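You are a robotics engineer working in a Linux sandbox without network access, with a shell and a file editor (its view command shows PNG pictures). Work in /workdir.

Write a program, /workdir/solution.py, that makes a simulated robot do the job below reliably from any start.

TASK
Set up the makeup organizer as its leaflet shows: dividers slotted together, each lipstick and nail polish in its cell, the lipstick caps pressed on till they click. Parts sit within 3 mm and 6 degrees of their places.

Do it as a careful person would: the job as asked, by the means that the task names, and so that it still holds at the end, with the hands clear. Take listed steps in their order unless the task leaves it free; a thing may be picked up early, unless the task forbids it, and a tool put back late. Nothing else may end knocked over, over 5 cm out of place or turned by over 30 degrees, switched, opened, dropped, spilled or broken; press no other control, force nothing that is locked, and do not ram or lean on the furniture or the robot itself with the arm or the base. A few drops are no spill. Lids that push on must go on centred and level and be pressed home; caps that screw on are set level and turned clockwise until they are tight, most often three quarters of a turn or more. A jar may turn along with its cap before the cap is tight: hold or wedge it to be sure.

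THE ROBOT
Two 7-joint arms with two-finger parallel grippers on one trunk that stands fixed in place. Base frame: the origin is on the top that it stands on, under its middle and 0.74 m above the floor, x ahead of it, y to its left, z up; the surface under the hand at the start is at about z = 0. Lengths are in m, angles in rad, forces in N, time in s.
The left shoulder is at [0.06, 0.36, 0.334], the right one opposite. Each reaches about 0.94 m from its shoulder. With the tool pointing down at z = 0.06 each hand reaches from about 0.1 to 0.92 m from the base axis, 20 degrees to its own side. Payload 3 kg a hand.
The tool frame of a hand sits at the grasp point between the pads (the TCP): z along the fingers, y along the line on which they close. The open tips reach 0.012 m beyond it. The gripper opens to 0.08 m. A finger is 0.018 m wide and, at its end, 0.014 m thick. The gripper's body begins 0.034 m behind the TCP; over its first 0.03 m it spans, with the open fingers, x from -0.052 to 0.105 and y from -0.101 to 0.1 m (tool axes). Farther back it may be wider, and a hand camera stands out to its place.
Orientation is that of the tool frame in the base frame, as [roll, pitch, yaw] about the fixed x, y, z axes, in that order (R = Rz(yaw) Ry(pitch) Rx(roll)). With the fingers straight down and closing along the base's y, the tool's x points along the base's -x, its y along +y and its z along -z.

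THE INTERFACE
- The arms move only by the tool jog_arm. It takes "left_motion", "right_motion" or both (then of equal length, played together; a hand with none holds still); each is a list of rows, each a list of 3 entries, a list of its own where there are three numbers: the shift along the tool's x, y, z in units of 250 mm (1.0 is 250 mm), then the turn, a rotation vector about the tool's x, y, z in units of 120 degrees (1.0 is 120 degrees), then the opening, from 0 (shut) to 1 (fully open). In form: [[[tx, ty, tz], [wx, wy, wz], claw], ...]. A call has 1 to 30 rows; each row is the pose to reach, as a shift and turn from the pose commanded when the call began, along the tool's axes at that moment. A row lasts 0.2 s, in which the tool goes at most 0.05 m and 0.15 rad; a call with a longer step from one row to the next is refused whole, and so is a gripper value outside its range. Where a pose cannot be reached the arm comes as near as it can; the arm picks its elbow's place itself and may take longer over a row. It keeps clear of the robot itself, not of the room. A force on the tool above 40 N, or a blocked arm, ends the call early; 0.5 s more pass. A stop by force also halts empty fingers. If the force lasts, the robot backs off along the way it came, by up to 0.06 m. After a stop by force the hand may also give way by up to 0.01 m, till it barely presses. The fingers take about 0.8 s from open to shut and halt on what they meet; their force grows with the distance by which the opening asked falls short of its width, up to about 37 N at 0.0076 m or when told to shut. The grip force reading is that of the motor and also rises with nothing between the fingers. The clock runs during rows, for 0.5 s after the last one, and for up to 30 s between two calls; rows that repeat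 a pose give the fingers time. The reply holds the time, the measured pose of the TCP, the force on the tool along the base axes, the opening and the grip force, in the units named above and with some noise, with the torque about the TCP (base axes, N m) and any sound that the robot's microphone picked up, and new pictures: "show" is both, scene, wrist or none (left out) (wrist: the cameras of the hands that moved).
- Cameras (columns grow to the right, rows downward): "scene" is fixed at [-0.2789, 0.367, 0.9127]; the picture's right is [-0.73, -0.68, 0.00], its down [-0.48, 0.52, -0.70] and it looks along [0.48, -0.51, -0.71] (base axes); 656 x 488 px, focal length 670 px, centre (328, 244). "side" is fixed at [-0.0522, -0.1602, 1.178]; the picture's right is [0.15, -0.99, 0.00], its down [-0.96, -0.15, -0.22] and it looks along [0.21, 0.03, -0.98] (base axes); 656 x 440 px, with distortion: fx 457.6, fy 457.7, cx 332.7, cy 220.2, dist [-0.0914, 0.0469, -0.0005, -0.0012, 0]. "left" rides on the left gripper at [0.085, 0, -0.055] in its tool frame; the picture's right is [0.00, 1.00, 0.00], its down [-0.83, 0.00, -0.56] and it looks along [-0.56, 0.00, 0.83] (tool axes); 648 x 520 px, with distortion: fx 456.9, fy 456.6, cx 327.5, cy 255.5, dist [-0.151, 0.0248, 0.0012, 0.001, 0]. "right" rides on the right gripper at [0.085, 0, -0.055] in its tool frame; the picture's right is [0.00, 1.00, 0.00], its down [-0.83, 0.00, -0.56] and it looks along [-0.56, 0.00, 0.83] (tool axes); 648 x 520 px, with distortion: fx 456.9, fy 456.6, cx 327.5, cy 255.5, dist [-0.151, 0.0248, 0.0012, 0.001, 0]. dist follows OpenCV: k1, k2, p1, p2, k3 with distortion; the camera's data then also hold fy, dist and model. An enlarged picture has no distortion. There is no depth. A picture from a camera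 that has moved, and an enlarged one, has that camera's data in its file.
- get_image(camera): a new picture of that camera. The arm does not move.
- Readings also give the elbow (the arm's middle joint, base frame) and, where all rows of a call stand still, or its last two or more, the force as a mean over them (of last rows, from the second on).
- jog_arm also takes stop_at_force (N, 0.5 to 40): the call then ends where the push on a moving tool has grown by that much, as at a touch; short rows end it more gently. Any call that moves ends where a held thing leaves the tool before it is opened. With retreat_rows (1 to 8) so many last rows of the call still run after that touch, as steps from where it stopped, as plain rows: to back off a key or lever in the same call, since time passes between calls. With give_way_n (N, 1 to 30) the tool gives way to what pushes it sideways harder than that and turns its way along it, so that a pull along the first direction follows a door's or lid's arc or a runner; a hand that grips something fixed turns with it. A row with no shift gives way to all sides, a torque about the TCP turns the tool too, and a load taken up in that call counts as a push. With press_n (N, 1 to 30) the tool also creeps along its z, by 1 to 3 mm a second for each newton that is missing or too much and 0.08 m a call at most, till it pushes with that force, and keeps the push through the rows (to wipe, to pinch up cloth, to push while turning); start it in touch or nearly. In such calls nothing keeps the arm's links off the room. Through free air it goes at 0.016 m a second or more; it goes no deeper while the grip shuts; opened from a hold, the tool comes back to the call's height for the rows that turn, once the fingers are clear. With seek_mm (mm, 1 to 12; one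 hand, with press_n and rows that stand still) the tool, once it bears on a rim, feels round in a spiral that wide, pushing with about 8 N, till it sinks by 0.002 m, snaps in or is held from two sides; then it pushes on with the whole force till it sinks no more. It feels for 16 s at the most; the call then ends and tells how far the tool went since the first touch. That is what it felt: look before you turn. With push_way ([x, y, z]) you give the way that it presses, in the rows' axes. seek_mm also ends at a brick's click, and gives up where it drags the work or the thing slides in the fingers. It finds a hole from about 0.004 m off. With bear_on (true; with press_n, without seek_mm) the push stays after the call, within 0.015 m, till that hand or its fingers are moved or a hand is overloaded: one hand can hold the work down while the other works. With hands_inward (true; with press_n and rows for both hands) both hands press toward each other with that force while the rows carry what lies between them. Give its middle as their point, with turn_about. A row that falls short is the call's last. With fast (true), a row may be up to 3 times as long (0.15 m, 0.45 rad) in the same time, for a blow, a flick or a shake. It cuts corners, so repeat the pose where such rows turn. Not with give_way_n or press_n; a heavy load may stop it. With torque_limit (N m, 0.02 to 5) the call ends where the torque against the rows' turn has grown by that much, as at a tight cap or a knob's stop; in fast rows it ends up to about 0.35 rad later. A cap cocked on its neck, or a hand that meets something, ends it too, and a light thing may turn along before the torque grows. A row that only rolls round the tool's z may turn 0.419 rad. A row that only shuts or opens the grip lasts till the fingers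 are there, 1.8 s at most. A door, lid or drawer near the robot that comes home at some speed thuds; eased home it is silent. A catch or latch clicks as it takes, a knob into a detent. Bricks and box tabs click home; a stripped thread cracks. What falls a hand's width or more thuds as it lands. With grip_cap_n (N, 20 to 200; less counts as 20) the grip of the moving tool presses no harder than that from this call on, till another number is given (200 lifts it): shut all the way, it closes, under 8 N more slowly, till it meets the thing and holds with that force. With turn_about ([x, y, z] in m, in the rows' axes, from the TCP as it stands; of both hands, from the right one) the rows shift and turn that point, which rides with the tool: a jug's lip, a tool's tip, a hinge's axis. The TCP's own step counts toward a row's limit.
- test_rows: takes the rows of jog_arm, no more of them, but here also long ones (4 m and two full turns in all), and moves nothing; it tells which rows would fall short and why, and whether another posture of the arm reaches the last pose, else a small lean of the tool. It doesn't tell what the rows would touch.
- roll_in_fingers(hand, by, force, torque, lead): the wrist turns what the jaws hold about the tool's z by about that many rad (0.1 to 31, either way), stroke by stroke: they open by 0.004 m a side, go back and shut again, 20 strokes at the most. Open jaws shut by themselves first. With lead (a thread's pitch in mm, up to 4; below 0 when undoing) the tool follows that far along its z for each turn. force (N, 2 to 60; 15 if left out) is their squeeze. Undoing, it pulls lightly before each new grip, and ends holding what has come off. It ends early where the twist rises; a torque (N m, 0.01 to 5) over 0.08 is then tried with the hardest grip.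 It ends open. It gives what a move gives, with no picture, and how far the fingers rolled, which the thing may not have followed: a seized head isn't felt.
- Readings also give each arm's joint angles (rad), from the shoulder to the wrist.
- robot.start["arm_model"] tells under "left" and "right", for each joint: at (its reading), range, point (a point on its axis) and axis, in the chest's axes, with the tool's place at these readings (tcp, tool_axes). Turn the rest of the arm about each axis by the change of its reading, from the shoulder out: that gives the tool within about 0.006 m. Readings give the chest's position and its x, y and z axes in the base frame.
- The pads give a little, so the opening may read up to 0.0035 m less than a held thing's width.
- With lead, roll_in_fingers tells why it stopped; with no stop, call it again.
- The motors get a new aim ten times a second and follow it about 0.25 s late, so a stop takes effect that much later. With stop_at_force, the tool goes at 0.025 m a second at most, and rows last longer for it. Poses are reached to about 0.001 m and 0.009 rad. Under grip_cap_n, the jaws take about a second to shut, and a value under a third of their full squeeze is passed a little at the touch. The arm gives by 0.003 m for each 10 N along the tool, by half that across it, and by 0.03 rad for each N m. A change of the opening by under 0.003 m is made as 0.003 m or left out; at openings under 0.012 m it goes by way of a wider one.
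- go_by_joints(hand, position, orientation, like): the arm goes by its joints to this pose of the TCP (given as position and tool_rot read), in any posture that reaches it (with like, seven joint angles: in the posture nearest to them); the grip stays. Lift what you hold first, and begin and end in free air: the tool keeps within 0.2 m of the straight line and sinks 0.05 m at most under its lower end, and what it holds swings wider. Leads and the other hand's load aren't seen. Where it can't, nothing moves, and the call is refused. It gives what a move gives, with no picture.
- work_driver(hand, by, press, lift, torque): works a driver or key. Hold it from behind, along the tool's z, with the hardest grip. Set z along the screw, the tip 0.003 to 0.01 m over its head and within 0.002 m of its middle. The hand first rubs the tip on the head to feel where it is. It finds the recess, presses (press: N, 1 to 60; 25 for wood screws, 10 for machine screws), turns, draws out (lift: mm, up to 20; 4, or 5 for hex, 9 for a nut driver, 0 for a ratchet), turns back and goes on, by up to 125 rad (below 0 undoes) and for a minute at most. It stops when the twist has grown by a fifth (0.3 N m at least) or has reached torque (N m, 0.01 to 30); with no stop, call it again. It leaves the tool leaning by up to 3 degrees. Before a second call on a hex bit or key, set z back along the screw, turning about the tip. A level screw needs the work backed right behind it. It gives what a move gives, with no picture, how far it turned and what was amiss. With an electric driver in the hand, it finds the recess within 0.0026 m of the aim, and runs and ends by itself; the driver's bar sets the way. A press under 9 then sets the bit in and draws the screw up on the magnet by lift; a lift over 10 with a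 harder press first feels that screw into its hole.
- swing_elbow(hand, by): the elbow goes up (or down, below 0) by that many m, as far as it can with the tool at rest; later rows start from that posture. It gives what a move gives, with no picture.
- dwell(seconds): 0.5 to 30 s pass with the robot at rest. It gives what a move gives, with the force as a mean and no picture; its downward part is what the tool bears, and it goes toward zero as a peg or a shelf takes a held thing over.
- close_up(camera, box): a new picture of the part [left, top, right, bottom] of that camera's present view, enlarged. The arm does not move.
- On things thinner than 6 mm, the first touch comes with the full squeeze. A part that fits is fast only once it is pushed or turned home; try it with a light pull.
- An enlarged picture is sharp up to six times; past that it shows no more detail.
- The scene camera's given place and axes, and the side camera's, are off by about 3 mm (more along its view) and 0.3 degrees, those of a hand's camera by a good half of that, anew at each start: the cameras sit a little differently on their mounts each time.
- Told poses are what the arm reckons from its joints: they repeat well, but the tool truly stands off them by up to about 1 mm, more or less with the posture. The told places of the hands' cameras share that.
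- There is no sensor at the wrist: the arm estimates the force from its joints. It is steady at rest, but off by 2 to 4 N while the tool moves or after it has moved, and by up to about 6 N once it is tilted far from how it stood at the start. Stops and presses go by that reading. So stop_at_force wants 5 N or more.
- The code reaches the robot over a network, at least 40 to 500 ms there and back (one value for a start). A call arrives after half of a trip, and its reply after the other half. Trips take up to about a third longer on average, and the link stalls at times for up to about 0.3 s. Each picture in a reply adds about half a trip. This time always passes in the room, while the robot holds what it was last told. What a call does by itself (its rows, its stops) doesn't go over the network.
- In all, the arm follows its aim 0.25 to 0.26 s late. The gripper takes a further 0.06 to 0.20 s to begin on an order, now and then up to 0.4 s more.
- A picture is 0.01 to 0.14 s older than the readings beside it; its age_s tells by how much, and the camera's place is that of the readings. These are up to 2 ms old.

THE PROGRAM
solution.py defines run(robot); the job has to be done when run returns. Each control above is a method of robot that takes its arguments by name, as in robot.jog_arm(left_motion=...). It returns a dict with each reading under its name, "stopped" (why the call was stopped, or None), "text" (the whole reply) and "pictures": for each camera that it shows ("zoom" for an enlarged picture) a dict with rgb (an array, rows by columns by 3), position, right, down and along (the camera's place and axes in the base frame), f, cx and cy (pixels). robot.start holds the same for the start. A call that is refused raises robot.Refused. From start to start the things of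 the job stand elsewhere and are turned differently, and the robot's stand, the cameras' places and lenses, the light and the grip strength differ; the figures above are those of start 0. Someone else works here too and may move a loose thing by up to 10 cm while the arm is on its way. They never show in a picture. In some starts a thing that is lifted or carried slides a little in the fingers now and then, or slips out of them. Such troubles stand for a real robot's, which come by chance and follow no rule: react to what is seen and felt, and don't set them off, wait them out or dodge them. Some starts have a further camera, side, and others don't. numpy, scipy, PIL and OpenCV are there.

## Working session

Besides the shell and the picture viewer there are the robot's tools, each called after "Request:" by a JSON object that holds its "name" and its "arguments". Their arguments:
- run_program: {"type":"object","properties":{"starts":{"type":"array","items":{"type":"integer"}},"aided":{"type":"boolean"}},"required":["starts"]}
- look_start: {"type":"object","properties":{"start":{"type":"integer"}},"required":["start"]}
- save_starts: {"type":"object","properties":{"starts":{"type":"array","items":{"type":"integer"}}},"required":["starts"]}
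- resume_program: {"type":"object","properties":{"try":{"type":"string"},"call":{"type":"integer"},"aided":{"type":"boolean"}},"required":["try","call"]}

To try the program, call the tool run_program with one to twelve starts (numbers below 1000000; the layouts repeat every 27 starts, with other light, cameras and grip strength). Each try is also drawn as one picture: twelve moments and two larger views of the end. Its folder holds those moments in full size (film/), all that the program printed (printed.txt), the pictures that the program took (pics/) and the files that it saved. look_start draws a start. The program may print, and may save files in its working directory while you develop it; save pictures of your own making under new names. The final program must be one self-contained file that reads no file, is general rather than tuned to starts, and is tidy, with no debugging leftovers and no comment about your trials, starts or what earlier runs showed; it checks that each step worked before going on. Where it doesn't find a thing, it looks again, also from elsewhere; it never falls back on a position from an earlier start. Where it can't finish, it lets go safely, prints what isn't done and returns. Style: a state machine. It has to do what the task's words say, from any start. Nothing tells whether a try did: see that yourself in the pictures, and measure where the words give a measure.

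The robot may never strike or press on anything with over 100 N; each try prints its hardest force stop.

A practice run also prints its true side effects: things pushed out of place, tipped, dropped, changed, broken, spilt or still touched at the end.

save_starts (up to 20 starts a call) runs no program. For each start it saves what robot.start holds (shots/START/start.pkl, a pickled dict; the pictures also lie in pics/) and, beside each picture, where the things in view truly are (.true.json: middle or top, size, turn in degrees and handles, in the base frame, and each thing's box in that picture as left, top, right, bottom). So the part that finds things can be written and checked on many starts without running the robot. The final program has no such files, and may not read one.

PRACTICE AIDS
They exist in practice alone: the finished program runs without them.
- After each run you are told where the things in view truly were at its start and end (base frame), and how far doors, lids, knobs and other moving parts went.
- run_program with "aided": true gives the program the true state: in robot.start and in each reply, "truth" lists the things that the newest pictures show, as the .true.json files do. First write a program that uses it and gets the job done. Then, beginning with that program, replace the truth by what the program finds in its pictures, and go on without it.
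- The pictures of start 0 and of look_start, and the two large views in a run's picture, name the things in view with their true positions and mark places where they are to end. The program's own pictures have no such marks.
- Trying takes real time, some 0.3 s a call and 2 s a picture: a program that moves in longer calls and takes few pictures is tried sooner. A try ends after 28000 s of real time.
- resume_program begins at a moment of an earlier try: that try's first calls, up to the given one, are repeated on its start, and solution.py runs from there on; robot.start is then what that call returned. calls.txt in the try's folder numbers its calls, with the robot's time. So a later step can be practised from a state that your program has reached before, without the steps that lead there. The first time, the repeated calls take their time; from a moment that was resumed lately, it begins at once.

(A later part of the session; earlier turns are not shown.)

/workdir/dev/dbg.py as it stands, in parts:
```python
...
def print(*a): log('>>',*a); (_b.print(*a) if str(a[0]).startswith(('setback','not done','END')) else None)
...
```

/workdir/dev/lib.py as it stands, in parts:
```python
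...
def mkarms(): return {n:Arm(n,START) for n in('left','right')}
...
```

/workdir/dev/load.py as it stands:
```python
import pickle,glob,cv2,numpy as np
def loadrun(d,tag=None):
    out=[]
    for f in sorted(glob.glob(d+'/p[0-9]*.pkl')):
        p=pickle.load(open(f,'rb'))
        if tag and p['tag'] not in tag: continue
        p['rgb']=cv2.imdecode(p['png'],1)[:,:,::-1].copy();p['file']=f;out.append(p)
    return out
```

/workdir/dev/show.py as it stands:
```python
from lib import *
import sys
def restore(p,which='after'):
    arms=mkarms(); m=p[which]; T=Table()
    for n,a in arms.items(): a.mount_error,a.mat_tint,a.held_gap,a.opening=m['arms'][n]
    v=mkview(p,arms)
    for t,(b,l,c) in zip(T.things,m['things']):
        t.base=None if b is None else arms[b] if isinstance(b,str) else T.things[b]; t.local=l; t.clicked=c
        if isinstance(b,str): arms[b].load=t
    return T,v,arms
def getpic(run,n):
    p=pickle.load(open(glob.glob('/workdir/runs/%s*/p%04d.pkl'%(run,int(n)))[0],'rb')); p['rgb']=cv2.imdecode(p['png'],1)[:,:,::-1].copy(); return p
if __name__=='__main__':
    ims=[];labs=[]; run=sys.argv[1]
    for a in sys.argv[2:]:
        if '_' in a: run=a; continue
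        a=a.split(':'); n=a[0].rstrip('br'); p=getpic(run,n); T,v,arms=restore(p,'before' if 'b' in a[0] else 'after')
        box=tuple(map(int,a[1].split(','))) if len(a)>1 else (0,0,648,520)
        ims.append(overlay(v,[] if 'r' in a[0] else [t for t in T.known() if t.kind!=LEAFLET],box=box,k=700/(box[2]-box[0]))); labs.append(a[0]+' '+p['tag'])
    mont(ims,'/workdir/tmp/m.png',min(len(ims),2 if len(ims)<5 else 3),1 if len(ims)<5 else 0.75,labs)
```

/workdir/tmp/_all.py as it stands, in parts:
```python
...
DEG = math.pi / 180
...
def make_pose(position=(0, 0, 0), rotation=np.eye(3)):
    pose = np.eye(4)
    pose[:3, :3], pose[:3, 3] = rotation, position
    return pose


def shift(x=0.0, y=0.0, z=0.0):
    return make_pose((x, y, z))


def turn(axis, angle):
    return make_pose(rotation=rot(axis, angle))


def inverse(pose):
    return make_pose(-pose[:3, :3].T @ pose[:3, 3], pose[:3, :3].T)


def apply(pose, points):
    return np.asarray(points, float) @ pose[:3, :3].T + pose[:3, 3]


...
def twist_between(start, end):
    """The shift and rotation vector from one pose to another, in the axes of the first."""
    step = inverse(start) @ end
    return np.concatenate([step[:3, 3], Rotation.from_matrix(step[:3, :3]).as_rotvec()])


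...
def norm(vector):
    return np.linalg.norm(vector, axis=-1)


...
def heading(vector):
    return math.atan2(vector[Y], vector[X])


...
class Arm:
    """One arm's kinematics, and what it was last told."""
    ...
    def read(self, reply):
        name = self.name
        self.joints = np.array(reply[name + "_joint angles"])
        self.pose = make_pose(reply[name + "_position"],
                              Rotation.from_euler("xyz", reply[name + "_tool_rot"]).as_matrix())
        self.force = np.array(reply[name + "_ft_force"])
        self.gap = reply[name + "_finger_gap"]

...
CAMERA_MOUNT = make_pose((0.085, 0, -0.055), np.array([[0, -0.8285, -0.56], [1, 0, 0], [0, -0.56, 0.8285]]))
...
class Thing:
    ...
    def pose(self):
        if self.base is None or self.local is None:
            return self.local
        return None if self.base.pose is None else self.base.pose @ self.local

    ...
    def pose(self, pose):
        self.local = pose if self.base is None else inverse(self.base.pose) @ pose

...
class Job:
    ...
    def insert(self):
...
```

View /workdir/tmp/m.png

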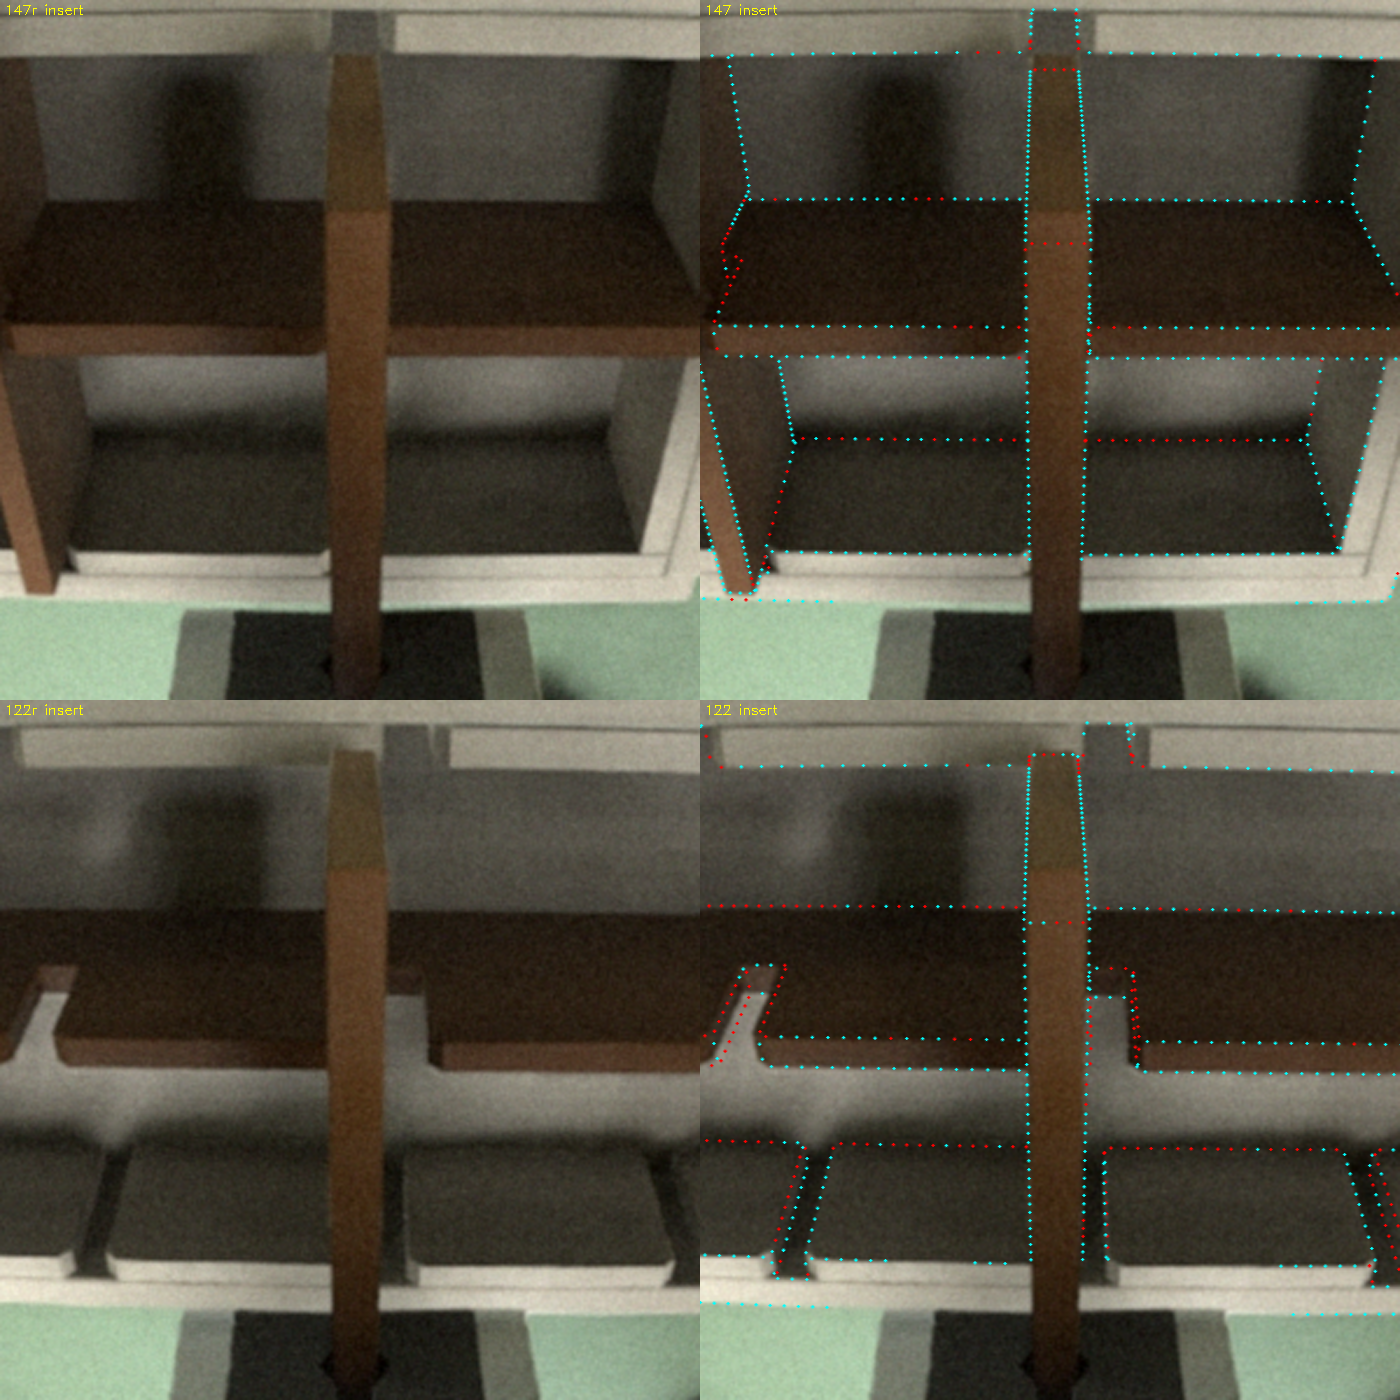

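```bash
cd /workdir/dev && cat > t18.py <<'EOF'
from show import *
run=sys.argv[1]
for n in sys.argv[2:]:
    p=getpic(run,n); T,v,arms=restore(p); a=arms[p['camera']]
    tr=[t for t in p['truth'] if t['name']=='makeup organizer']
    th=a.load
    c=[t for t in p['truth'] if th and t['name']==th.name]
    if c:
        t=min(c,key=lambda t:norm(np.array(t['centre'])-th.middle))
        print(n,{k:t[k] for k in t if k not in('box','name')})
        print('   true in tool',apply(inverse(a.pose),t['centre'])*1e3,'model',apply(th.local,th.shape.middle)*1e3,'axes',th.local[:3,0])
        if tr:
            P=shift(*tr[0]['centre'])@turn(Z,tr[0]['yaw']*DEG)
            print('   true in tray',apply(inverse(P),t['centre'])*1e3+(0,0,16.5),'model',apply(inverse(T.tray.pose),th.middle)*1e3, 'trayyaw',tr[0]['yaw'],heading(T.tray.pose[:3,0])/DEG,'yaw',heading(th.pose[:3,0])/DEG)
EOF
python3 t18.py 013_start4 117 119 122 142 144 147 155 160 172 184
```

```text
117 {'centre': [0.259, 0.151, 0.108], 'size': [0.075, 0.004, 0.028], 'yaw': -115.0, 'tilt': 1, 'foot_top_z': [0.093, 0.122]}
   true in tool [18.627  0.418 13.763] model [17.915  2.703 14.592] axes [-1.    -0.    -0.001]
   true in tray [ 59.799 265.731 107.5  ] model [ 61.256 264.532 107.781] trayyaw 40.0 40.34826034264877 yaw -114.81020899332938
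119 {'centre': [0.388, -0.09, 0.107], 'size': [0.075, 0.004, 0.028], 'yaw': 130.0, 'tilt': 4, 'foot_top_z': [0.09, 0.123]}
   true in tool [18.078 -0.61  15.662] model [18.733  3.337 13.464] axes [-1.     0.001  0.017]
   true in tray [  3.707  -1.805 106.5  ] model [ -0.77   -1.03  109.692] trayyaw 40.0 40.31143191915085 yaw 130.39923060616533
122 {'centre': [0.389, -0.089, 0.055], 'size': [0.075, 0.004, 0.028], 'yaw': 130.0, 'tilt': 5, 'foot_top_z': [0.038, 0.072]}
   true in tool [18.189 -0.917 16.605] model [19.96  -0.623 14.953] axes [-1.     0.005  0.011]
   true in tray [ 5.116 -1.682 54.5  ] model [ 4.425 -1.794 57.064] trayyaw 40.0 40.31870576908238 yaw 130.6219687217201
142 {'centre': [0.3, 0.133, 0.107], 'size': [0.075, 0.004, 0.028], 'yaw': -115.0, 'tilt': 1, 'foot_top_z': [0.093, 0.121]}
   true in tool [19.095  0.162 13.743] model [17.501  2.296 14.409] axes [-1.     0.006 -0.006]
   true in tray [ 78.871 226.231 106.5  ] model [ 79.212 225.172 107.717] trayyaw 40.0 40.172780677302924 yaw -114.50054351494104
144 {'centre': [0.359, -0.117, 0.109], 'size': [0.075, 0.004, 0.028], 'yaw': 130.0, 'tilt': 1, 'foot_top_z': [0.095, 0.123]}
   true in tool [18.522 -1.286 13.646] model [19.458 -0.718 14.624] axes [-1.     0.001  0.007]
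   true in tray [-36.63   -3.205 108.5  ] model [-36.65   -2.174 108.77 ] trayyaw 40.0 40.12750673707453 yaw 130.30794329516374
147 {'centre': [0.355, -0.118, 0.059], 'size': [0.075, 0.004, 0.028], 'yaw': 130.0, 'tilt': 0, 'foot_top_z': [0.045, 0.073]}
   true in tool [18.222 -0.921 13.712] model [18.895 -0.806 14.261] axes [-1.    -0.001  0.015]
   true in tray [-40.337  -1.4    58.5  ] model [-40.062   0.272  58.815] trayyaw 40.0 40.12661170108534 yaw 130.30808146249728
155 {'centre': [0.357, -0.121, 0.125], 'size': [0.075, 0.004, 0.028], 'yaw': 131.0, 'tilt': 1, 'foot_top_z': [0.11, 0.14]}
   true in tool [19.412 -0.925 13.225] model [19.024 -0.794 14.957] axes [-1.     0.002  0.008]
   true in tray [-39.502  -2.762 124.5  ] model [-40.529  -2.407 123.632] trayyaw 41.0 40.12661170108534 yaw 130.47227107928362
160 {'centre': [0.356, -0.12, 0.059], 'size': [0.075, 0.004, 0.028], 'yaw': 131.0, 'tilt': 1, 'foot_top_z': [0.045, 0.074]}
   true in tool [18.858 -0.684 13.532] model [19.403 -0.727 14.201] axes [-1.     0.     0.011]
   true in tray [-39.6    -1.351  58.5  ] model [-39.93   -0.337  58.608] trayyaw 41.0 40.97158775921788 yaw 130.92509447361138
172 {'centre': [0.357, -0.122, 0.059], 'size': [0.075, 0.004, 0.028], 'yaw': 132.0, 'tilt': 1, 'foot_top_z': [0.045, 0.074]}
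   true in tool [19.163 -0.443 13.508] model [19.711 -0.848 14.356] axes [-1.     0.     0.011]
   true in tray [-40.287  -1.403  58.5  ] model [-39.815  -0.583  58.528] trayyaw 42.0 41.82517727764441 yaw 131.81814887258344
184 {'centre': [0.359, -0.124, 0.059], 'size': [0.075, 0.004, 0.028], 'yaw': 133.0, 'tilt': 2, 'foot_top_z': [0.044, 0.074]}
   true in tool [18.713 -1.088 13.496] model [19.627 -0.501 14.354] axes [-1.    0.    0.01]
   true in tray [-39.574  -1.382  58.5  ] model [-40.039  -0.898  58.465] trayyaw 43.0 43.1889456394448 yaw 132.92909614417198
```

```bash
cd /workdir/dev && python3 show.py 013_start4 117:230,140,430,500 119:230,140,430,500 122:230,140,430,500 142:230,140,430,500 144:230,140,430,500 147:230,140,430,500 && python3 -c "
import cv2; im=cv2.imread('/workdir/tmp/m.png'); print(im.shape); cv2.imwrite('/workdir/tmp/m.png',cv2.resize(im,None,fx=0.7,fy=0.7,interpolation=cv2.INTER_AREA))"; grep -B12 "#117 " ../runs/013_start4/log.txt | grep -v fit | cut -c1-120
```

```text
(1890, 1575, 3)
    #110 186.9 jog r p[250.5 134.4 120.6] F[-0.7, -2.0, 0.1] gap 22.4/0 
    #111 picture
    #112 188.2 jog r p[250.6 134.4 120.5] F[-0.7, -2.0, 0.3] gap 22.4/0 
TAKE [188s real 149s] 
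    #113 194.7 jog r p[251.4 134.3 36.1] F[-0.2, -0.9, 0.1] gap 22.4/0 
    #114 196.3 jog r p[251.3 134.3 36.1] F[0.5, -1.3, 0.9] gap 3.2/23 
    #115 199.2 jog r p[251.5 134.3 66.5] F[0.1, -0.7, 0.6] gap 3.2/23 
    #116 200.6 jog r p[250.8 134.3 121.8] F[-0.5, -1.6, -1.4] gap 3.2/23 
CARRY [201s real 158s] 
    #117 picture
```

View /workdir/tmp/m.png

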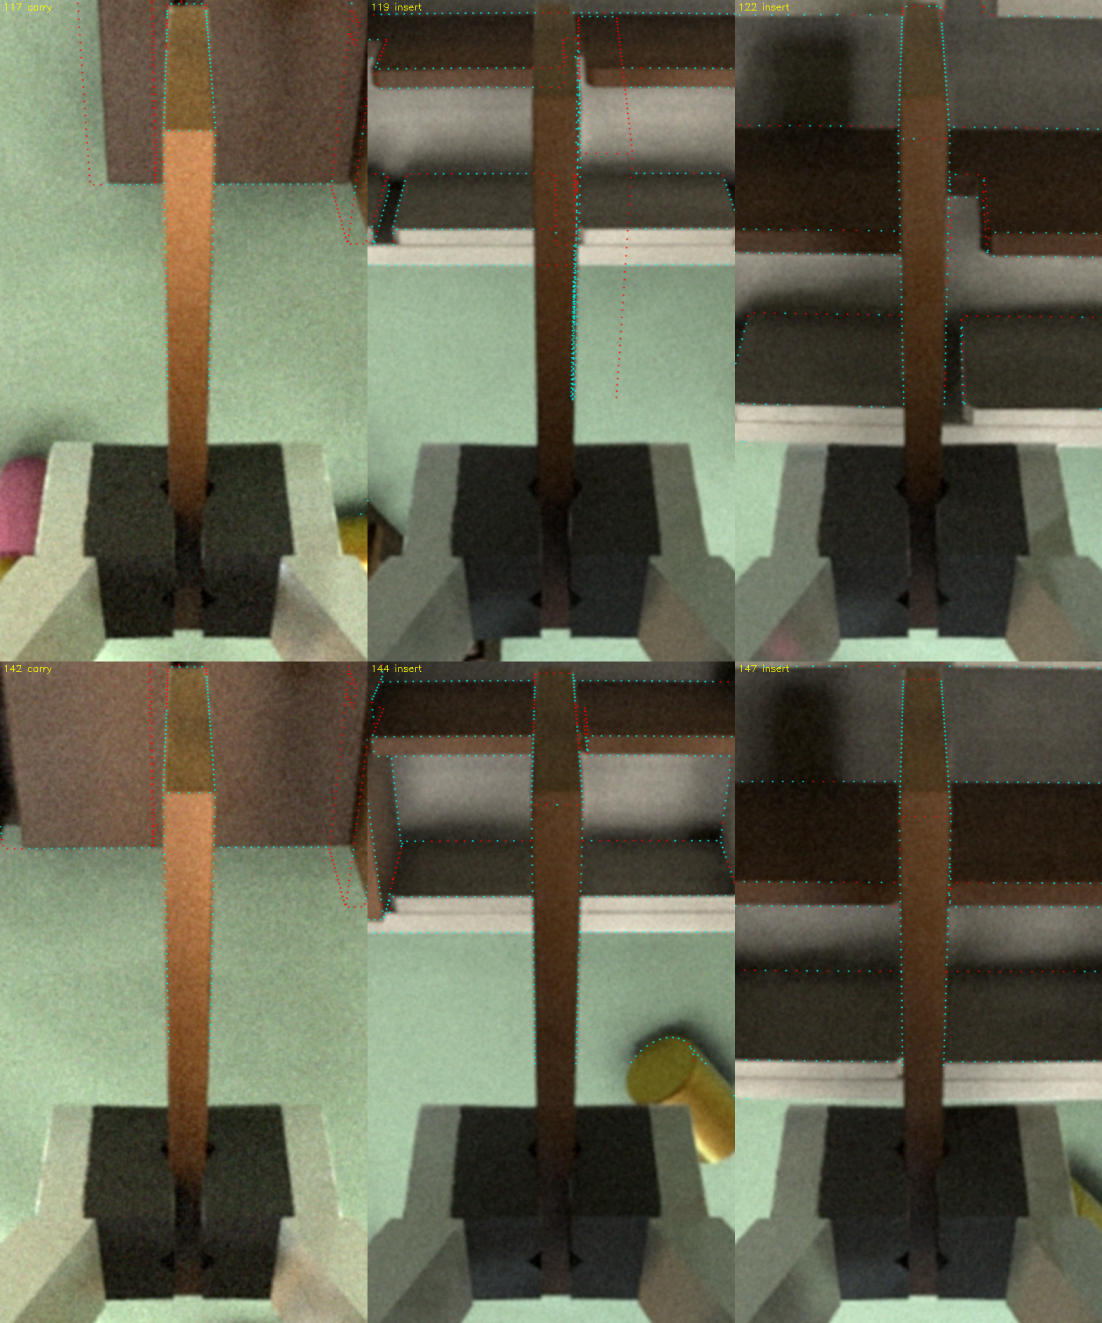

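```bash
cd /workdir/dev && cat > t19.py <<'EOF'
from show import *
run=sys.argv[1]
for f in sorted(glob.glob('/workdir/runs/%s*/p*.pkl'%run))[int(sys.argv[2]):int(sys.argv[3])]:
    p=pickle.load(open(f,'rb')); arms=mkarms()
    for a in arms.values(): a.read(p['state'])
    a=arms[p['camera']]
    told=make_pose(p['position'],Rotation.from_matrix(np.column_stack([p['right'],p['down'],p['along']])).as_matrix())
    rel=inverse(a.pose)@told
    print(p['n'],p['tag'],p['camera'],rel[:3,3]*1e3,twist_between(CAMERA_MOUNT,rel)[3:]/DEG,p['cx'],p['f'],p.get('age_s'),p['state'][a.name+'_tool_rot'], p['after']['arms'][a.name][0][:3,3]*1e3)
EOF
python3 t19.py 013_start4 18 36
```

```text
73 calibrate left [ 84.986   0.421 -56.106] [-0.133 -0.027 -0.02 ] 327.5 456.9 0.024 [3.138, -0.595, 1.314] [0. 0. 0.]
75 calibrate left [ 85.341   0.635 -55.429] [-0.131  0.029 -0.089] 327.5 456.9 0.034 [-3.14, 0.143, -0.255] [-0.122 -0.236  0.182]
85 approach right [ 85.65   -2.055 -55.001] [-0.124 -0.058 -0.067] 327.5 456.9 0.025 [3.141, 0.0, -2.016] [-0.853 -0.537 -1.777]
91 carry right [ 85.339  -2.467 -55.201] [-0.138 -0.075 -0.027] 327.5 456.9 0.029 [-3.142, 0.0, -2.007] [-0.853 -0.537 -1.777]
93 insert right [ 84.132  -1.749 -54.924] [-0.286 -0.011  0.019] 327.5 456.9 0.037 [-3.137, -0.002, -2.438] [-0.853 -0.537 -1.777]
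96 insert right [ 84.528  -2.244 -55.59 ] [-0.176 -0.073 -0.11 ] 327.5 456.9 0.028 [3.134, -0.017, -2.438] [-0.853 -0.537 -1.777]
105 check right [ 84.229  -2.442 -55.311] [-0.132 -0.042 -0.071] 327.5 456.9 0.037 [3.135, -0.012, -2.438] [-0.853 -0.537 -1.777]
109 approach right [ 84.576   2.381 -55.22 ] [-0.13   0.027  0.099] 327.5 456.9 0.032 [3.14, 0.005, 1.131] [-0.853 -0.537 -1.777]
111 approach right [ 85.06    2.632 -55.322] [-0.125  0.013  0.067] 327.5 456.9 0.021 [3.14, 0.005, 1.138] [-0.853 -0.537 -1.777]
117 carry right [ 85.002   2.625 -55.166] [-0.131  0.045  0.038] 327.5 456.9 0.028 [3.14, 0.002, 1.138] [-0.853 -0.537 -1.777]
119 insert right [ 86.863  -0.739 -56.077] [ 0.048 -0.125 -0.061] 327.5 456.9 0.014 [3.138, 0.002, -0.867] [-0.853 -0.537 -1.777]
122 insert right [ 87.424  -0.744 -54.949] [-0.151 -0.045 -0.059] 327.5 456.9 0.032 [-3.121, 0.012, -0.867] [-0.853 -0.537 -1.777]
131 check right [ 87.385  -0.621 -55.039] [-0.093 -0.024 -0.047] 327.5 456.9 0.016 [3.14, 0.005, -0.871] [-0.853 -0.537 -1.777]
134 approach right [ 84.616   2.457 -55.509] [-0.15   0.049  0.017] 327.5 456.9 0.024 [-3.138, 0.0, 1.138] [-0.853 -0.537 -1.777]
136 approach right [ 84.705   2.359 -55.314] [-0.136  0.156  0.021] 327.5 456.9 0.023 [-3.136, 0.0, 1.136] [-0.853 -0.537 -1.777]
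142 carry right [ 84.836   1.931 -55.248] [-0.193  0.074  0.038] 327.5 456.9 0.04 [3.138, 0.003, 1.137] [-0.853 -0.537 -1.777]
144 insert right [ 87.345  -0.696 -55.245] [-0.049 -0.035 -0.097] 327.5 456.9 0.043 [3.134, -0.003, -0.868] [-0.853 -0.537 -1.777]
147 insert right [ 87.428  -0.828 -55.335] [-0.067 -0.    -0.004] 327.5 456.9 0.018 [-3.138, 0.005, -0.866] [-0.853 -0.537 -1.777]
```

```bash
cd /workdir/dev && cat > t19.py <<'EOF'
from show import *
for run in sys.argv[1:]:
  D={'left':[],'right':[]}
  for f in sorted(glob.glob('/workdir/runs/%s*/p*.pkl'%run)):
    p=pickle.load(open(f,'rb')); arms=mkarms()
    for a in arms.values(): a.read(p['state'])
    a=arms[p['camera']]
    told=make_pose(p['position'],Rotation.from_matrix(np.column_stack([p['right'],p['down'],p['along']])).as_matrix())
    nom=a.pose@CAMERA_MOUNT
    D[a.name].append(np.r_[(told[:3,3]-nom[:3,3])*1e3,Rotation.from_matrix(told[:3,:3]@nom[:3,:3].T).as_rotvec()/DEG,twist_between(nom,told)*np.repeat([1e3,1/DEG],3)])
  for k,d in D.items():
    if d: d=np.array(d); print(run,k,len(d),'mean',d.mean(0).round(2),'\n      std',d.std(0).round(2))
print([k for k in p if k not in('png',)], p['position'],p['right'])
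EOF
python3 t19.py 013_start4 013_start2; python3 - <<'EOF'
import pickle,numpy as np,sys
sys.path.insert(0,'/workdir/dev')
from lib import *
for s in range(0,8):
    S=pickle.load(open('/workdir/shots/%d/start.pkl'%s,'rb'))
    for n in('left','right'):
        a=Arm(n,S);a.read(S);p=S['pictures'][n]
        told=make_pose(p['position'],Rotation.from_matrix(np.column_stack([p['right'],p['down'],p['along']])).as_matrix())
        print(s,n,twist_between(a.pose@CAMERA_MOUNT,told)[3:]/DEG,(told[:3,3]-(a.pose@CAMERA_MOUNT)[:3,3])*1e3,S['chest position'])
EOF
```

```text
013_start4 left 10 mean [ 0.1  -0.68  0.47 -0.06 -0.08  0.02 -0.02  0.16 -0.41 -0.17 -0.   -0.03] 
      std [0.2  0.25 0.22 0.11 0.13 0.05 0.53 0.55 0.26 0.04 0.07 0.06]
013_start4 right 41 mean [ 2.02 -1.27  0.36  0.04 -0.04  0.   -0.35 -0.78 -0.89 -0.12  0.01 -0.01] 
      std [0.2  0.2  0.24 0.12 0.1  0.07 1.53 1.25 0.76 0.07 0.07 0.08]
013_start2 left 25 mean [-0.39 -0.39  0.36 -0.09  0.04  0.04 -0.22  0.26 -0.2  -0.17  0.02 -0.04] 
      std [0.24 0.18 0.21 0.1  0.11 0.04 0.44 0.34 0.31 0.06 0.04 0.04]
013_start2 right 62 mean [ 0.24 -2.4   0.37 -0.04  0.02  0.05 -0.1   0.25  0.05 -0.16  0.01 -0.05] 
      std [0.26 0.21 0.23 0.11 0.12 0.07 1.79 1.24 1.15 0.06 0.05 0.06]
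['position', 'right', 'down', 'along', 'f', 'cx', 'cy', 'fy', 'dist', 'model', 'age_s', 'camera', 'truth', 'tag', 'state', 'n', 'before', 'after'] [0.383 0.008 0.076] [ 0.756 -0.655  0.001]
0 left [-0.115  0.028 -0.024] [-0.71  -0.053  0.63 ] [0.0001, -0.0002, 0.334]
0 right [-0.083  0.092 -0.097] [-0.7   -2.228  0.2  ] [0.0001, -0.0002, 0.334]
1 left [-0.116 -0.069  0.117] [ 0.31   0.438 -0.03 ] [0.0001, -0.0001, 0.3338]
1 right [-0.144 -0.037  0.049] [-0.39   1.882  0.17 ] [0.0001, -0.0001, 0.3338]
2 left [-0.111  0.022 -0.002] [-0.6   -0.297  0.3  ] [-0.0001, 0.0001, 0.3341]
2 right [-0.116 -0.052 -0.014] [ 0.21  -2.217  0.47 ] [-0.0001, 0.0001, 0.3341]
3 left [-0.145  0.003  0.056] [-0.5   -0.287  0.3  ] [0.0, -0.0, 0.334]
3 right [-0.091 -0.05   0.054] [-0.3   -1.547  0.4  ] [0.0, -0.0, 0.334]
4 left [-0.207  0.021 -0.005] [-0.1   -0.388  0.2  ] [-0.0002, -0.0, 0.3339]
4 right [-0.226 -0.039 -0.016] [ 2.09  -0.977  0.23 ] [-0.0002, -0.0, 0.3339]
5 left [-0.173  0.026  0.017] [-1.    -0.027  0.4  ] [-0.0002, 0.0002, 0.3339]
5 right [-0.17   0.084 -0.   ] [-1.7   -1.957  0.2  ] [-0.0002, 0.0002, 0.3339]
6 left [-0.129  0.096  0.114] [ 0.1   -0.872  0.5  ] [0.0, -0.0001, 0.3341]
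6 right [-0.17   0.049  0.065] [ 1.79  -0.877  0.23 ] [0.0, -0.0001, 0.3341]
7 left [-0.173 -0.019  0.062] [-0.1    0.498  0.6  ] [-0.0002, 0.0, 0.3341]
7 right [-0.21  -0.001 -0.047] [-1.51   2.067  0.33 ] [-0.0002, 0.0, 0.3341]
```

```bash
cd /workdir/dev && L=../runs/013_start2/log.txt; grep -n "^[A-Z]\|>>" $L | grep -v "CHOOSE\|CARRY\|CHECK\|TAKE" | cut -c1-90 | tr '\n' ';' | sed 's/ real [0-9]*s//g'; echo; n=$(grep -n "INSERT.*cap" $L | head -1 | cut -d: -f1); sed -n "$((n-22)),$((n+52))p" $L | grep -v picture | sed 's/the force on the tool changed by as much as was asked; the commanded.*got//; s/^ *//' | cut -c1-150
```

```text
1:SURVEY [0s] ;8:CALIBRATE [37s] ;16:>> calibrated right 7 0.0007632875151517092;24:>> calibrated left 7 0.0006283863941501263;26:APPROACH [132s] long divider left tilt 0;45:INSERT [161s] long divider left tilt 0;59:>> inserted long divider left -0.6;68:APPROACH [185s] short divider left tilt 0;83:INSERT [205s] short divider left tilt 0;102:>> inserted short divider left -0.2;111:APPROACH [230s] short divider right tilt 0;135:INSERT [265s] short divider right tilt 0;156:>> inserted short divider left 21.1;157:>> setback: the short divider did not go in;158:RECOVER [279s] ;168:INSERT [285s] short divider right tilt 0;190:>> inserted short divider left -0.0;199:APPROACH [310s] short divider right tilt 0;219:INSERT [336s] short divider right tilt 0;239:>> inserted short divider left -0.4;248:APPROACH [360s] red lipstick right tilt 12;261:INSERT [386s] red lipstick right tilt 12;277:>> inserted red lipstick left -0.4;286:APPROACH [408s] pink lipstick left tilt 25;303:INSERT [442s] pink lipstick left tilt 25;323:>> inserted pink lipstick left 0.0;333:APPROACH [464s] orange lipstick right tilt 0;346:INSERT [498s] orange lipstick right tilt 0;366:>>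 inserted orange lipstick left -0.1;375:APPROACH [520s] purple lipstick right tilt 52;388:INSERT [550s] purple lipstick right tilt 52;408:>> inserted purple lipstick left -0.5;421:APPROACH [573s] purple lipstick right tilt 0;441:INSERT [597s] purple lipstick right tilt 0;457:>> inserted purple lipstick left 0.3;466:APPROACH [619s] lipstick cap right tilt 46;468:>> setback: the right arm found no way;469:RECOVER [629s] ;473:APPROACH [634s] lipstick cap right tilt 46;487:INSERT [660s] lipstick cap right tilt 44;502:>> inserted lipstick cap left 9.7;511:PRESS [680s] ;516:>> pressed 1.1087127876532183;519:APPROACH [700s] lipstick cap right tilt 38;532:INSERT [733s] lipstick cap right tilt 52;553:>> inserted lipstick cap left 19.4;554:>> setback: the lipstick cap did not go in;555:RECOVER [745s] ;565:INSERT [751s] lipstick cap right tilt 52;586:>> inserted lipstick cap left 19.8;587:>> setback: the lipstick cap did not go in;588:RECOVER [762s] ;598:INSERT [768s] lipstick cap right tilt 52;619:>> inserted lipstick cap left 19.0;620:>> setback: the lipstick cap did not go in;621:RECOVER [780s] ;631:INSERT [785s] lipstick cap right tilt 52;652:>> inserted lipstick cap left 18.3;653:>> setback: the lipstick cap did not go in;654:RECOVER [797s] ;655:>> END stopped by dev hook;656:>> END t=797 real=786 setbacks=6;
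CHOOSE [619s real 562s] 
APPROACH [619s real 563s] lipstick cap right tilt 46
#322 622.3 jog r p[331.8 9.3 146.2] F[0.9, -0.1, -1.9] gap 42.1/0 
>> setback: the right arm found no way
RECOVER [629s real 569s] 
#327 632.1 jog r p[269.1 -436.4 131.9] F[-0.4, -0.6, -2.5] gap 42.1/0 
#328 633.6 jog r p[268.7 -436.2 182.2] F[0.1, -0.6, -1.6] gap 42.1/0 
CHOOSE [634s real 572s] 
APPROACH [634s real 573s] lipstick cap right tilt 46
#329 636.2 jog r p[268.9 -436.1 182.1] F[0.1, -0.6, -1.5] gap 42.1/0 
fit red nail polish s=0.66 d[1.0 -0.3 0.2](0.10 -0.01 1.60) vs truth [0.3 -3.3 -0.1]
fit lipstick cap s=0.94 d[0.8 -0.3 -0.1](0.00 0.00 -0.89) vs truth [1.0 -3.0 -0.2]
#333 640.5 jog r p[270.2 -436.8 102.2] F[-1.1, -0.4, 0.2] gap 42.1/0 
TAKE [640s real 578s] 
#334 646.9 jog r p[270.2 -437.0 17.1] F[-0.2, 0.0, 1.4] gap 42.1/0 
#335 648.6 jog r p[270.1 -436.9 17.1] F[-0.2, 0.1, 1.3] gap 23.2/34 
#336 651.2 jog r p[270.2 -436.8 47.8] F[-1.1, 0.0, -1.2] gap 23.2/34 
#337 652.9 jog r p[269.6 -436.1 102.5] F[-1.0, 0.0, -1.8] gap 23.2/34 
CARRY [653s real 589s] 
fit held lipstick cap s=0.80 d[0.3 -0.3 -0.2](0.00 0.23 0.02) vs truth [0.4 -2.2 0.6]
INSERT [660s real 601s] lipstick cap right tilt 44
fit tray s=0.85 d[-1.3 0.5 -0.0](0.00 -0.00 -0.07) vs truth [0.4 -2.0 -0.5]
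fit red lipstick s=0.66 d[-0.9 -1.9 -0.2](0.02 -0.01 0.00) vs truth [-1.4 -3.8 -0.9]
fit held lipstick cap s=0.79 d[1.8 1.5 0.3](-0.16 0.19 0.16) vs truth [3.1 0.7 1.3]
fit held lipstick cap s=0.39 d[0.1 0.3 -0.0](-0.02 0.01 0.01) vs truth [0.4 1.8 2.7]
fit held lipstick cap s=0.95 d[1.5 0.3 0.5](-0.01 0.06 -0.01) vs truth [3.0 0.3 1.3]
#343 661.8 jog r p[308.3 -106.8 170.0] F[1.6, -1.0, -0.2] gap 23.2/34 
#344 666.6 jog r p[308.9 -106.5 108.4] F[1.4, -1.7, -0.3] gap 23.2/34 
fit tray s=0.68 d[0.7 1.3 0.3](-0.13 0.05 0.13) vs truth [1.1 -0.7 -0.2]
fit red lipstick s=0.81 d[1.6 1.5 -0.0](0.02 0.00 -0.01) vs truth [1.2 -1.0 -0.3]
fit held lipstick cap s=0.95 d[0.0 0.0 -0.0](0.00 -0.00 -0.01) vs truth [1.6 -0.5 2.1]
#346 668.9 jog r p[311.4 -103.2 105.4] F[1.0, -0.2, -0.6] gap 23.2/34 
#347 674.0 jog r p[311.7 -102.8 83.7] F[1.0, -0.9, 1.0] gap 23.2/34 
>> inserted lipstick cap left 9.7
#348 675.4 jog r p[311.7 -102.8 83.7] F[0.9, -1.1, 1.0] gap 30.2/0 
#349 678.4 jog r p[311.2 -103.2 114.6] F[0.7, -0.2, -2.8] gap 30.2/0 
#350 679.8 jog r p[311.2 -103.2 168.8] F[1.3, -1.2, -0.6] gap 30.2/0 
CHECK [680s real 626s] 
fit tray s=0.85 d[-0.7 -0.9 0.0](0.00 -0.00 -0.18) vs truth [0.3 -1.6 -0.5]
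fit lipstick cap s=0.84 d[-0.6 -0.4 0.9](-0.06 0.09 -0.11) vs truth [-0.2 -2.3 -1.1]
CHOOSE [680s real 627s] 
PRESS [680s real 627s] 
#352 682.0 jog r p[311.3 -103.0 169.3] F[1.6, -1.2, -1.4] gap 0.0/25 
#355 689.8 jog r p[308.2 -108.7 114.4] F[-1.2, -2.5, 0.1] gap 0.0/25 
#356 694.1 jog r p[308.1 -108.8 95.9] F[-1.7, 1.0, 0.9] gap 0.0/25 
#357 698.1 jog r p[309.7 -108.0 93.4] F[-0.4, -0.1, 3.4] gap 0.0/24 heard: snap | stopped in row 17 (right hand): 
>> pressed 1.1087127876532183
#358 700.0 jog r p[307.1 -110.3 177.0] F[-0.4, 0.2, -2.2] gap 0.0/25 
CHOOSE [700s real 644s] 
APPROACH [700s real 645s] lipstick cap right tilt 38
#359 702.3 jog r p[307.1 -110.2 176.6] F[-0.4, 0.2, -2.1] gap 41.7/0 
fit lipstick cap s=0.85 d[1.6 -1.2 -0.1](-0.02 0.03 0.33) vs truth [2.0 -2.6 -0.2]
#364 710.2 jog r p[415.6 -291.6 102.4] F[-3.3, 1.1, -0.9] gap 41.7/0 
TAKE [710s real 653s] 
#365 716.7 jog r p[415.5 -291.9 17.6] F[-1.4, 0.3, 1.4] gap 41.7/0 
#366 718.4 jog r p[415.3 -291.9 17.5] F[-1.4, 0.3, 1.5] gap 23.2/34 
#367 721.1 jog r p[414.6 -292.0 47.5] F[-2.1, -0.4, -2.6] gap 23.2/34 
#368 722.5 jog r p[415.3 -292.2 102.7] F[-2.3, -0.1, -2.1] gap 23.2/34 
CARRY [722s real 666s] 
fit held lipstick cap s=0.80 d[0.1 1.6 0.0](-0.07 -0.23 0.00) vs truth [1.1 -2.1 0.0]
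INSERT [733s real 684s] lipstick cap right tilt 52
fit tray s=0.82 d[0.5 0.1 -0.0](-0.00 0.00 0.01) vs truth [0.9 -1.5 -0.5]
fit pink lipstick s=0.68 d[0.3 0.2 -0.0](-0.00 0.00 0.00) vs truth [1.0 -0.8 -0.7]
fit held lipstick cap s=0.59 d[0.4 1.2 1.0](-0.03 -0.07 -0.05) vs truth [2.1 -3.2 0.1]
fit held lipstick cap s=0.55 d[1.1 1.2 1.5](-0.08 0.06 0.05) vs truth [1.0 -2.2 -0.8]
fit held lipstick cap s=0.50 d[0.6 -0.1 0.7](0.01 -0.06 -0.00) vs truth [2.5 -3.0 0.0]
fit held lipstick cap s=0.02 d[0.5 0.1 0.4](-0.01 0.01 0.01) vs truth [-0.7 -0.1 0.4]
```

```bash
cd /workdir/dev && L=../runs/013_start2/log.txt; sed -n 519,556p $L | grep "picture\|jog" | cut -c1-100 | sed 's/^ *//' | tr '\n' ';'; python3 show.py 013_start2 363:200,150,460,480 369:200,250,460,520 375:200,250,460,520 378:200,250,460,520 342:200,250,460,520 345:200,250,460,520  && python3 -c "
import cv2; im=cv2.imread('/workdir/tmp/m.png'); cv2.imwrite('/workdir/tmp/m.png',cv2.resize(im,None,fx=0.8,fy=0.8,interpolation=cv2.INTER_AREA))"
```

```text
#359 702.3 jog r p[307.1 -110.2 176.6] F[-0.4, 0.2, -2.1] gap 41.7/0 ;#363 picture;#364 710.2 jog r p[415.6 -291.6 102.4] F[-3.3, 1.1, -0.9] gap 41.7/0 ;#365 716.7 jog r p[415.5 -291.9 17.6] F[-1.4, 0.3, 1.4] gap 41.7/0 ;#366 718.4 jog r p[415.3 -291.9 17.5] F[-1.4, 0.3, 1.5] gap 23.2/34 ;#367 721.1 jog r p[414.6 -292.0 47.5] F[-2.1, -0.4, -2.6] gap 23.2/34 ;#368 722.5 jog r p[415.3 -292.2 102.7] F[-2.3, -0.1, -2.1] gap 23.2/34 ;#369 picture;#374 picture;#375 734.6 jog r p[318.5 -61.7 168.9] F[0.5, -1.6, 0.2] gap 23.2/34 ;#376 739.5 jog r p[318.0 -60.8 108.0] F[0.8, -0.7, 1.4] gap 23.2/34 ;#377 picture;#378 741.2 jog r p[319.4 -60.8 106.1] F[0.8, -1.2, 1.0] gap 23.2/35 ;#379 745.2 jog r p[319.9 -60.2 94.6] F[1.3, -0.5, 2.6] gap 23.2/34 stopped in row 17 (right hand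;#380 747.8 jog r p[319.5 -60.8 124.5] F[1.3, -0.5, -1.8] gap 23.2/34 ;Traceback (most recent call last):
  File "/workdir/dev/show.py", line 17, in <module>
    a=a.split(':'); n=a[0].rstrip('br'); p=getpic(run,n); T,v,arms=restore(p,'before' if 'b' in a[0] else 'after')
                                           ~~~~~~^^^^^^^
  File "/workdir/dev/show.py", line 12, in getpic
    p=pickle.load(open(glob.glob('/workdir/runs/%s*/p%04d.pkl'%(run,int(n)))[0],'rb')); p['rgb']=cv2.imdecode(p['png'],1)[:,:,::-1].copy(); return p
                       ~~~~~~~~~~~~~~~~~~~~~~~~~~~~~~~~~~~~~~~~~~~~~~~~~~~~~^^^
IndexError: list index out of range
```

```bash
cd /workdir/dev && python3 show.py 013_start2 363:200,150,460,480 369:200,190,460,520 374:200,190,460,520 377:200,190,460,520 342:200,190,460,520 345:200,190,460,520  && python3 -c "
import cv2; im=cv2.imread('/workdir/tmp/m.png'); cv2.imwrite('/workdir/tmp/m.png',cv2.resize(im,None,fx=0.8,fy=0.8,interpolation=cv2.INTER_AREA))"; python3 t18.py 013_start2 369 374 377 342 345 | grep -v tray
```

```text
369 {'centre': [0.423, -0.285, 0.097], 'size': [0.024, 0.024, 0.034], 'yaw': -51.0, 'tilt': 90, 'foot_top_z': [0.084, 0.11]}
   true in tool [ 4.778 -0.772 10.963] model [ 4.404  1.581 10.652] axes [-0.619  0.001  0.785]
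374 {'centre': [0.314, -0.066, 0.158], 'size': [0.024, 0.024, 0.034], 'yaw': 46.0, 'tilt': 0, 'foot_top_z': [0.14, 0.175]}
   true in tool [ 5.392 -0.89  10.831] model [ 4.68   2.781 11.642] axes [-0.617  0.001  0.787]
377 {'centre': [0.314, -0.065, 0.097], 'size': [0.024, 0.024, 0.034], 'yaw': 46.0, 'tilt': 0, 'foot_top_z': [0.079, 0.114]}
   true in tool [ 5.061 -0.278 11.356] model [ 5.071  2.797 11.339] axes [-0.617 -0.     0.787]
342 {'centre': [0.308, -0.11, 0.157], 'size': [0.024, 0.024, 0.034], 'yaw': 49.0, 'tilt': 1, 'foot_top_z': [0.14, 0.175]}
   true in tool [ 4.181 -0.606 14.171] model [ 4.844  1.481 11.679] axes [-0.719  0.     0.695]
345 {'centre': [0.305, -0.111, 0.096], 'size': [0.024, 0.024, 0.034], 'yaw': 49.0, 'tilt': 1, 'foot_top_z': [0.078, 0.113]}
   true in tool [ 4.331 -0.051 13.056] model [ 3.371  1.495 11.13 ] axes [-0.719  0.     0.695]
```

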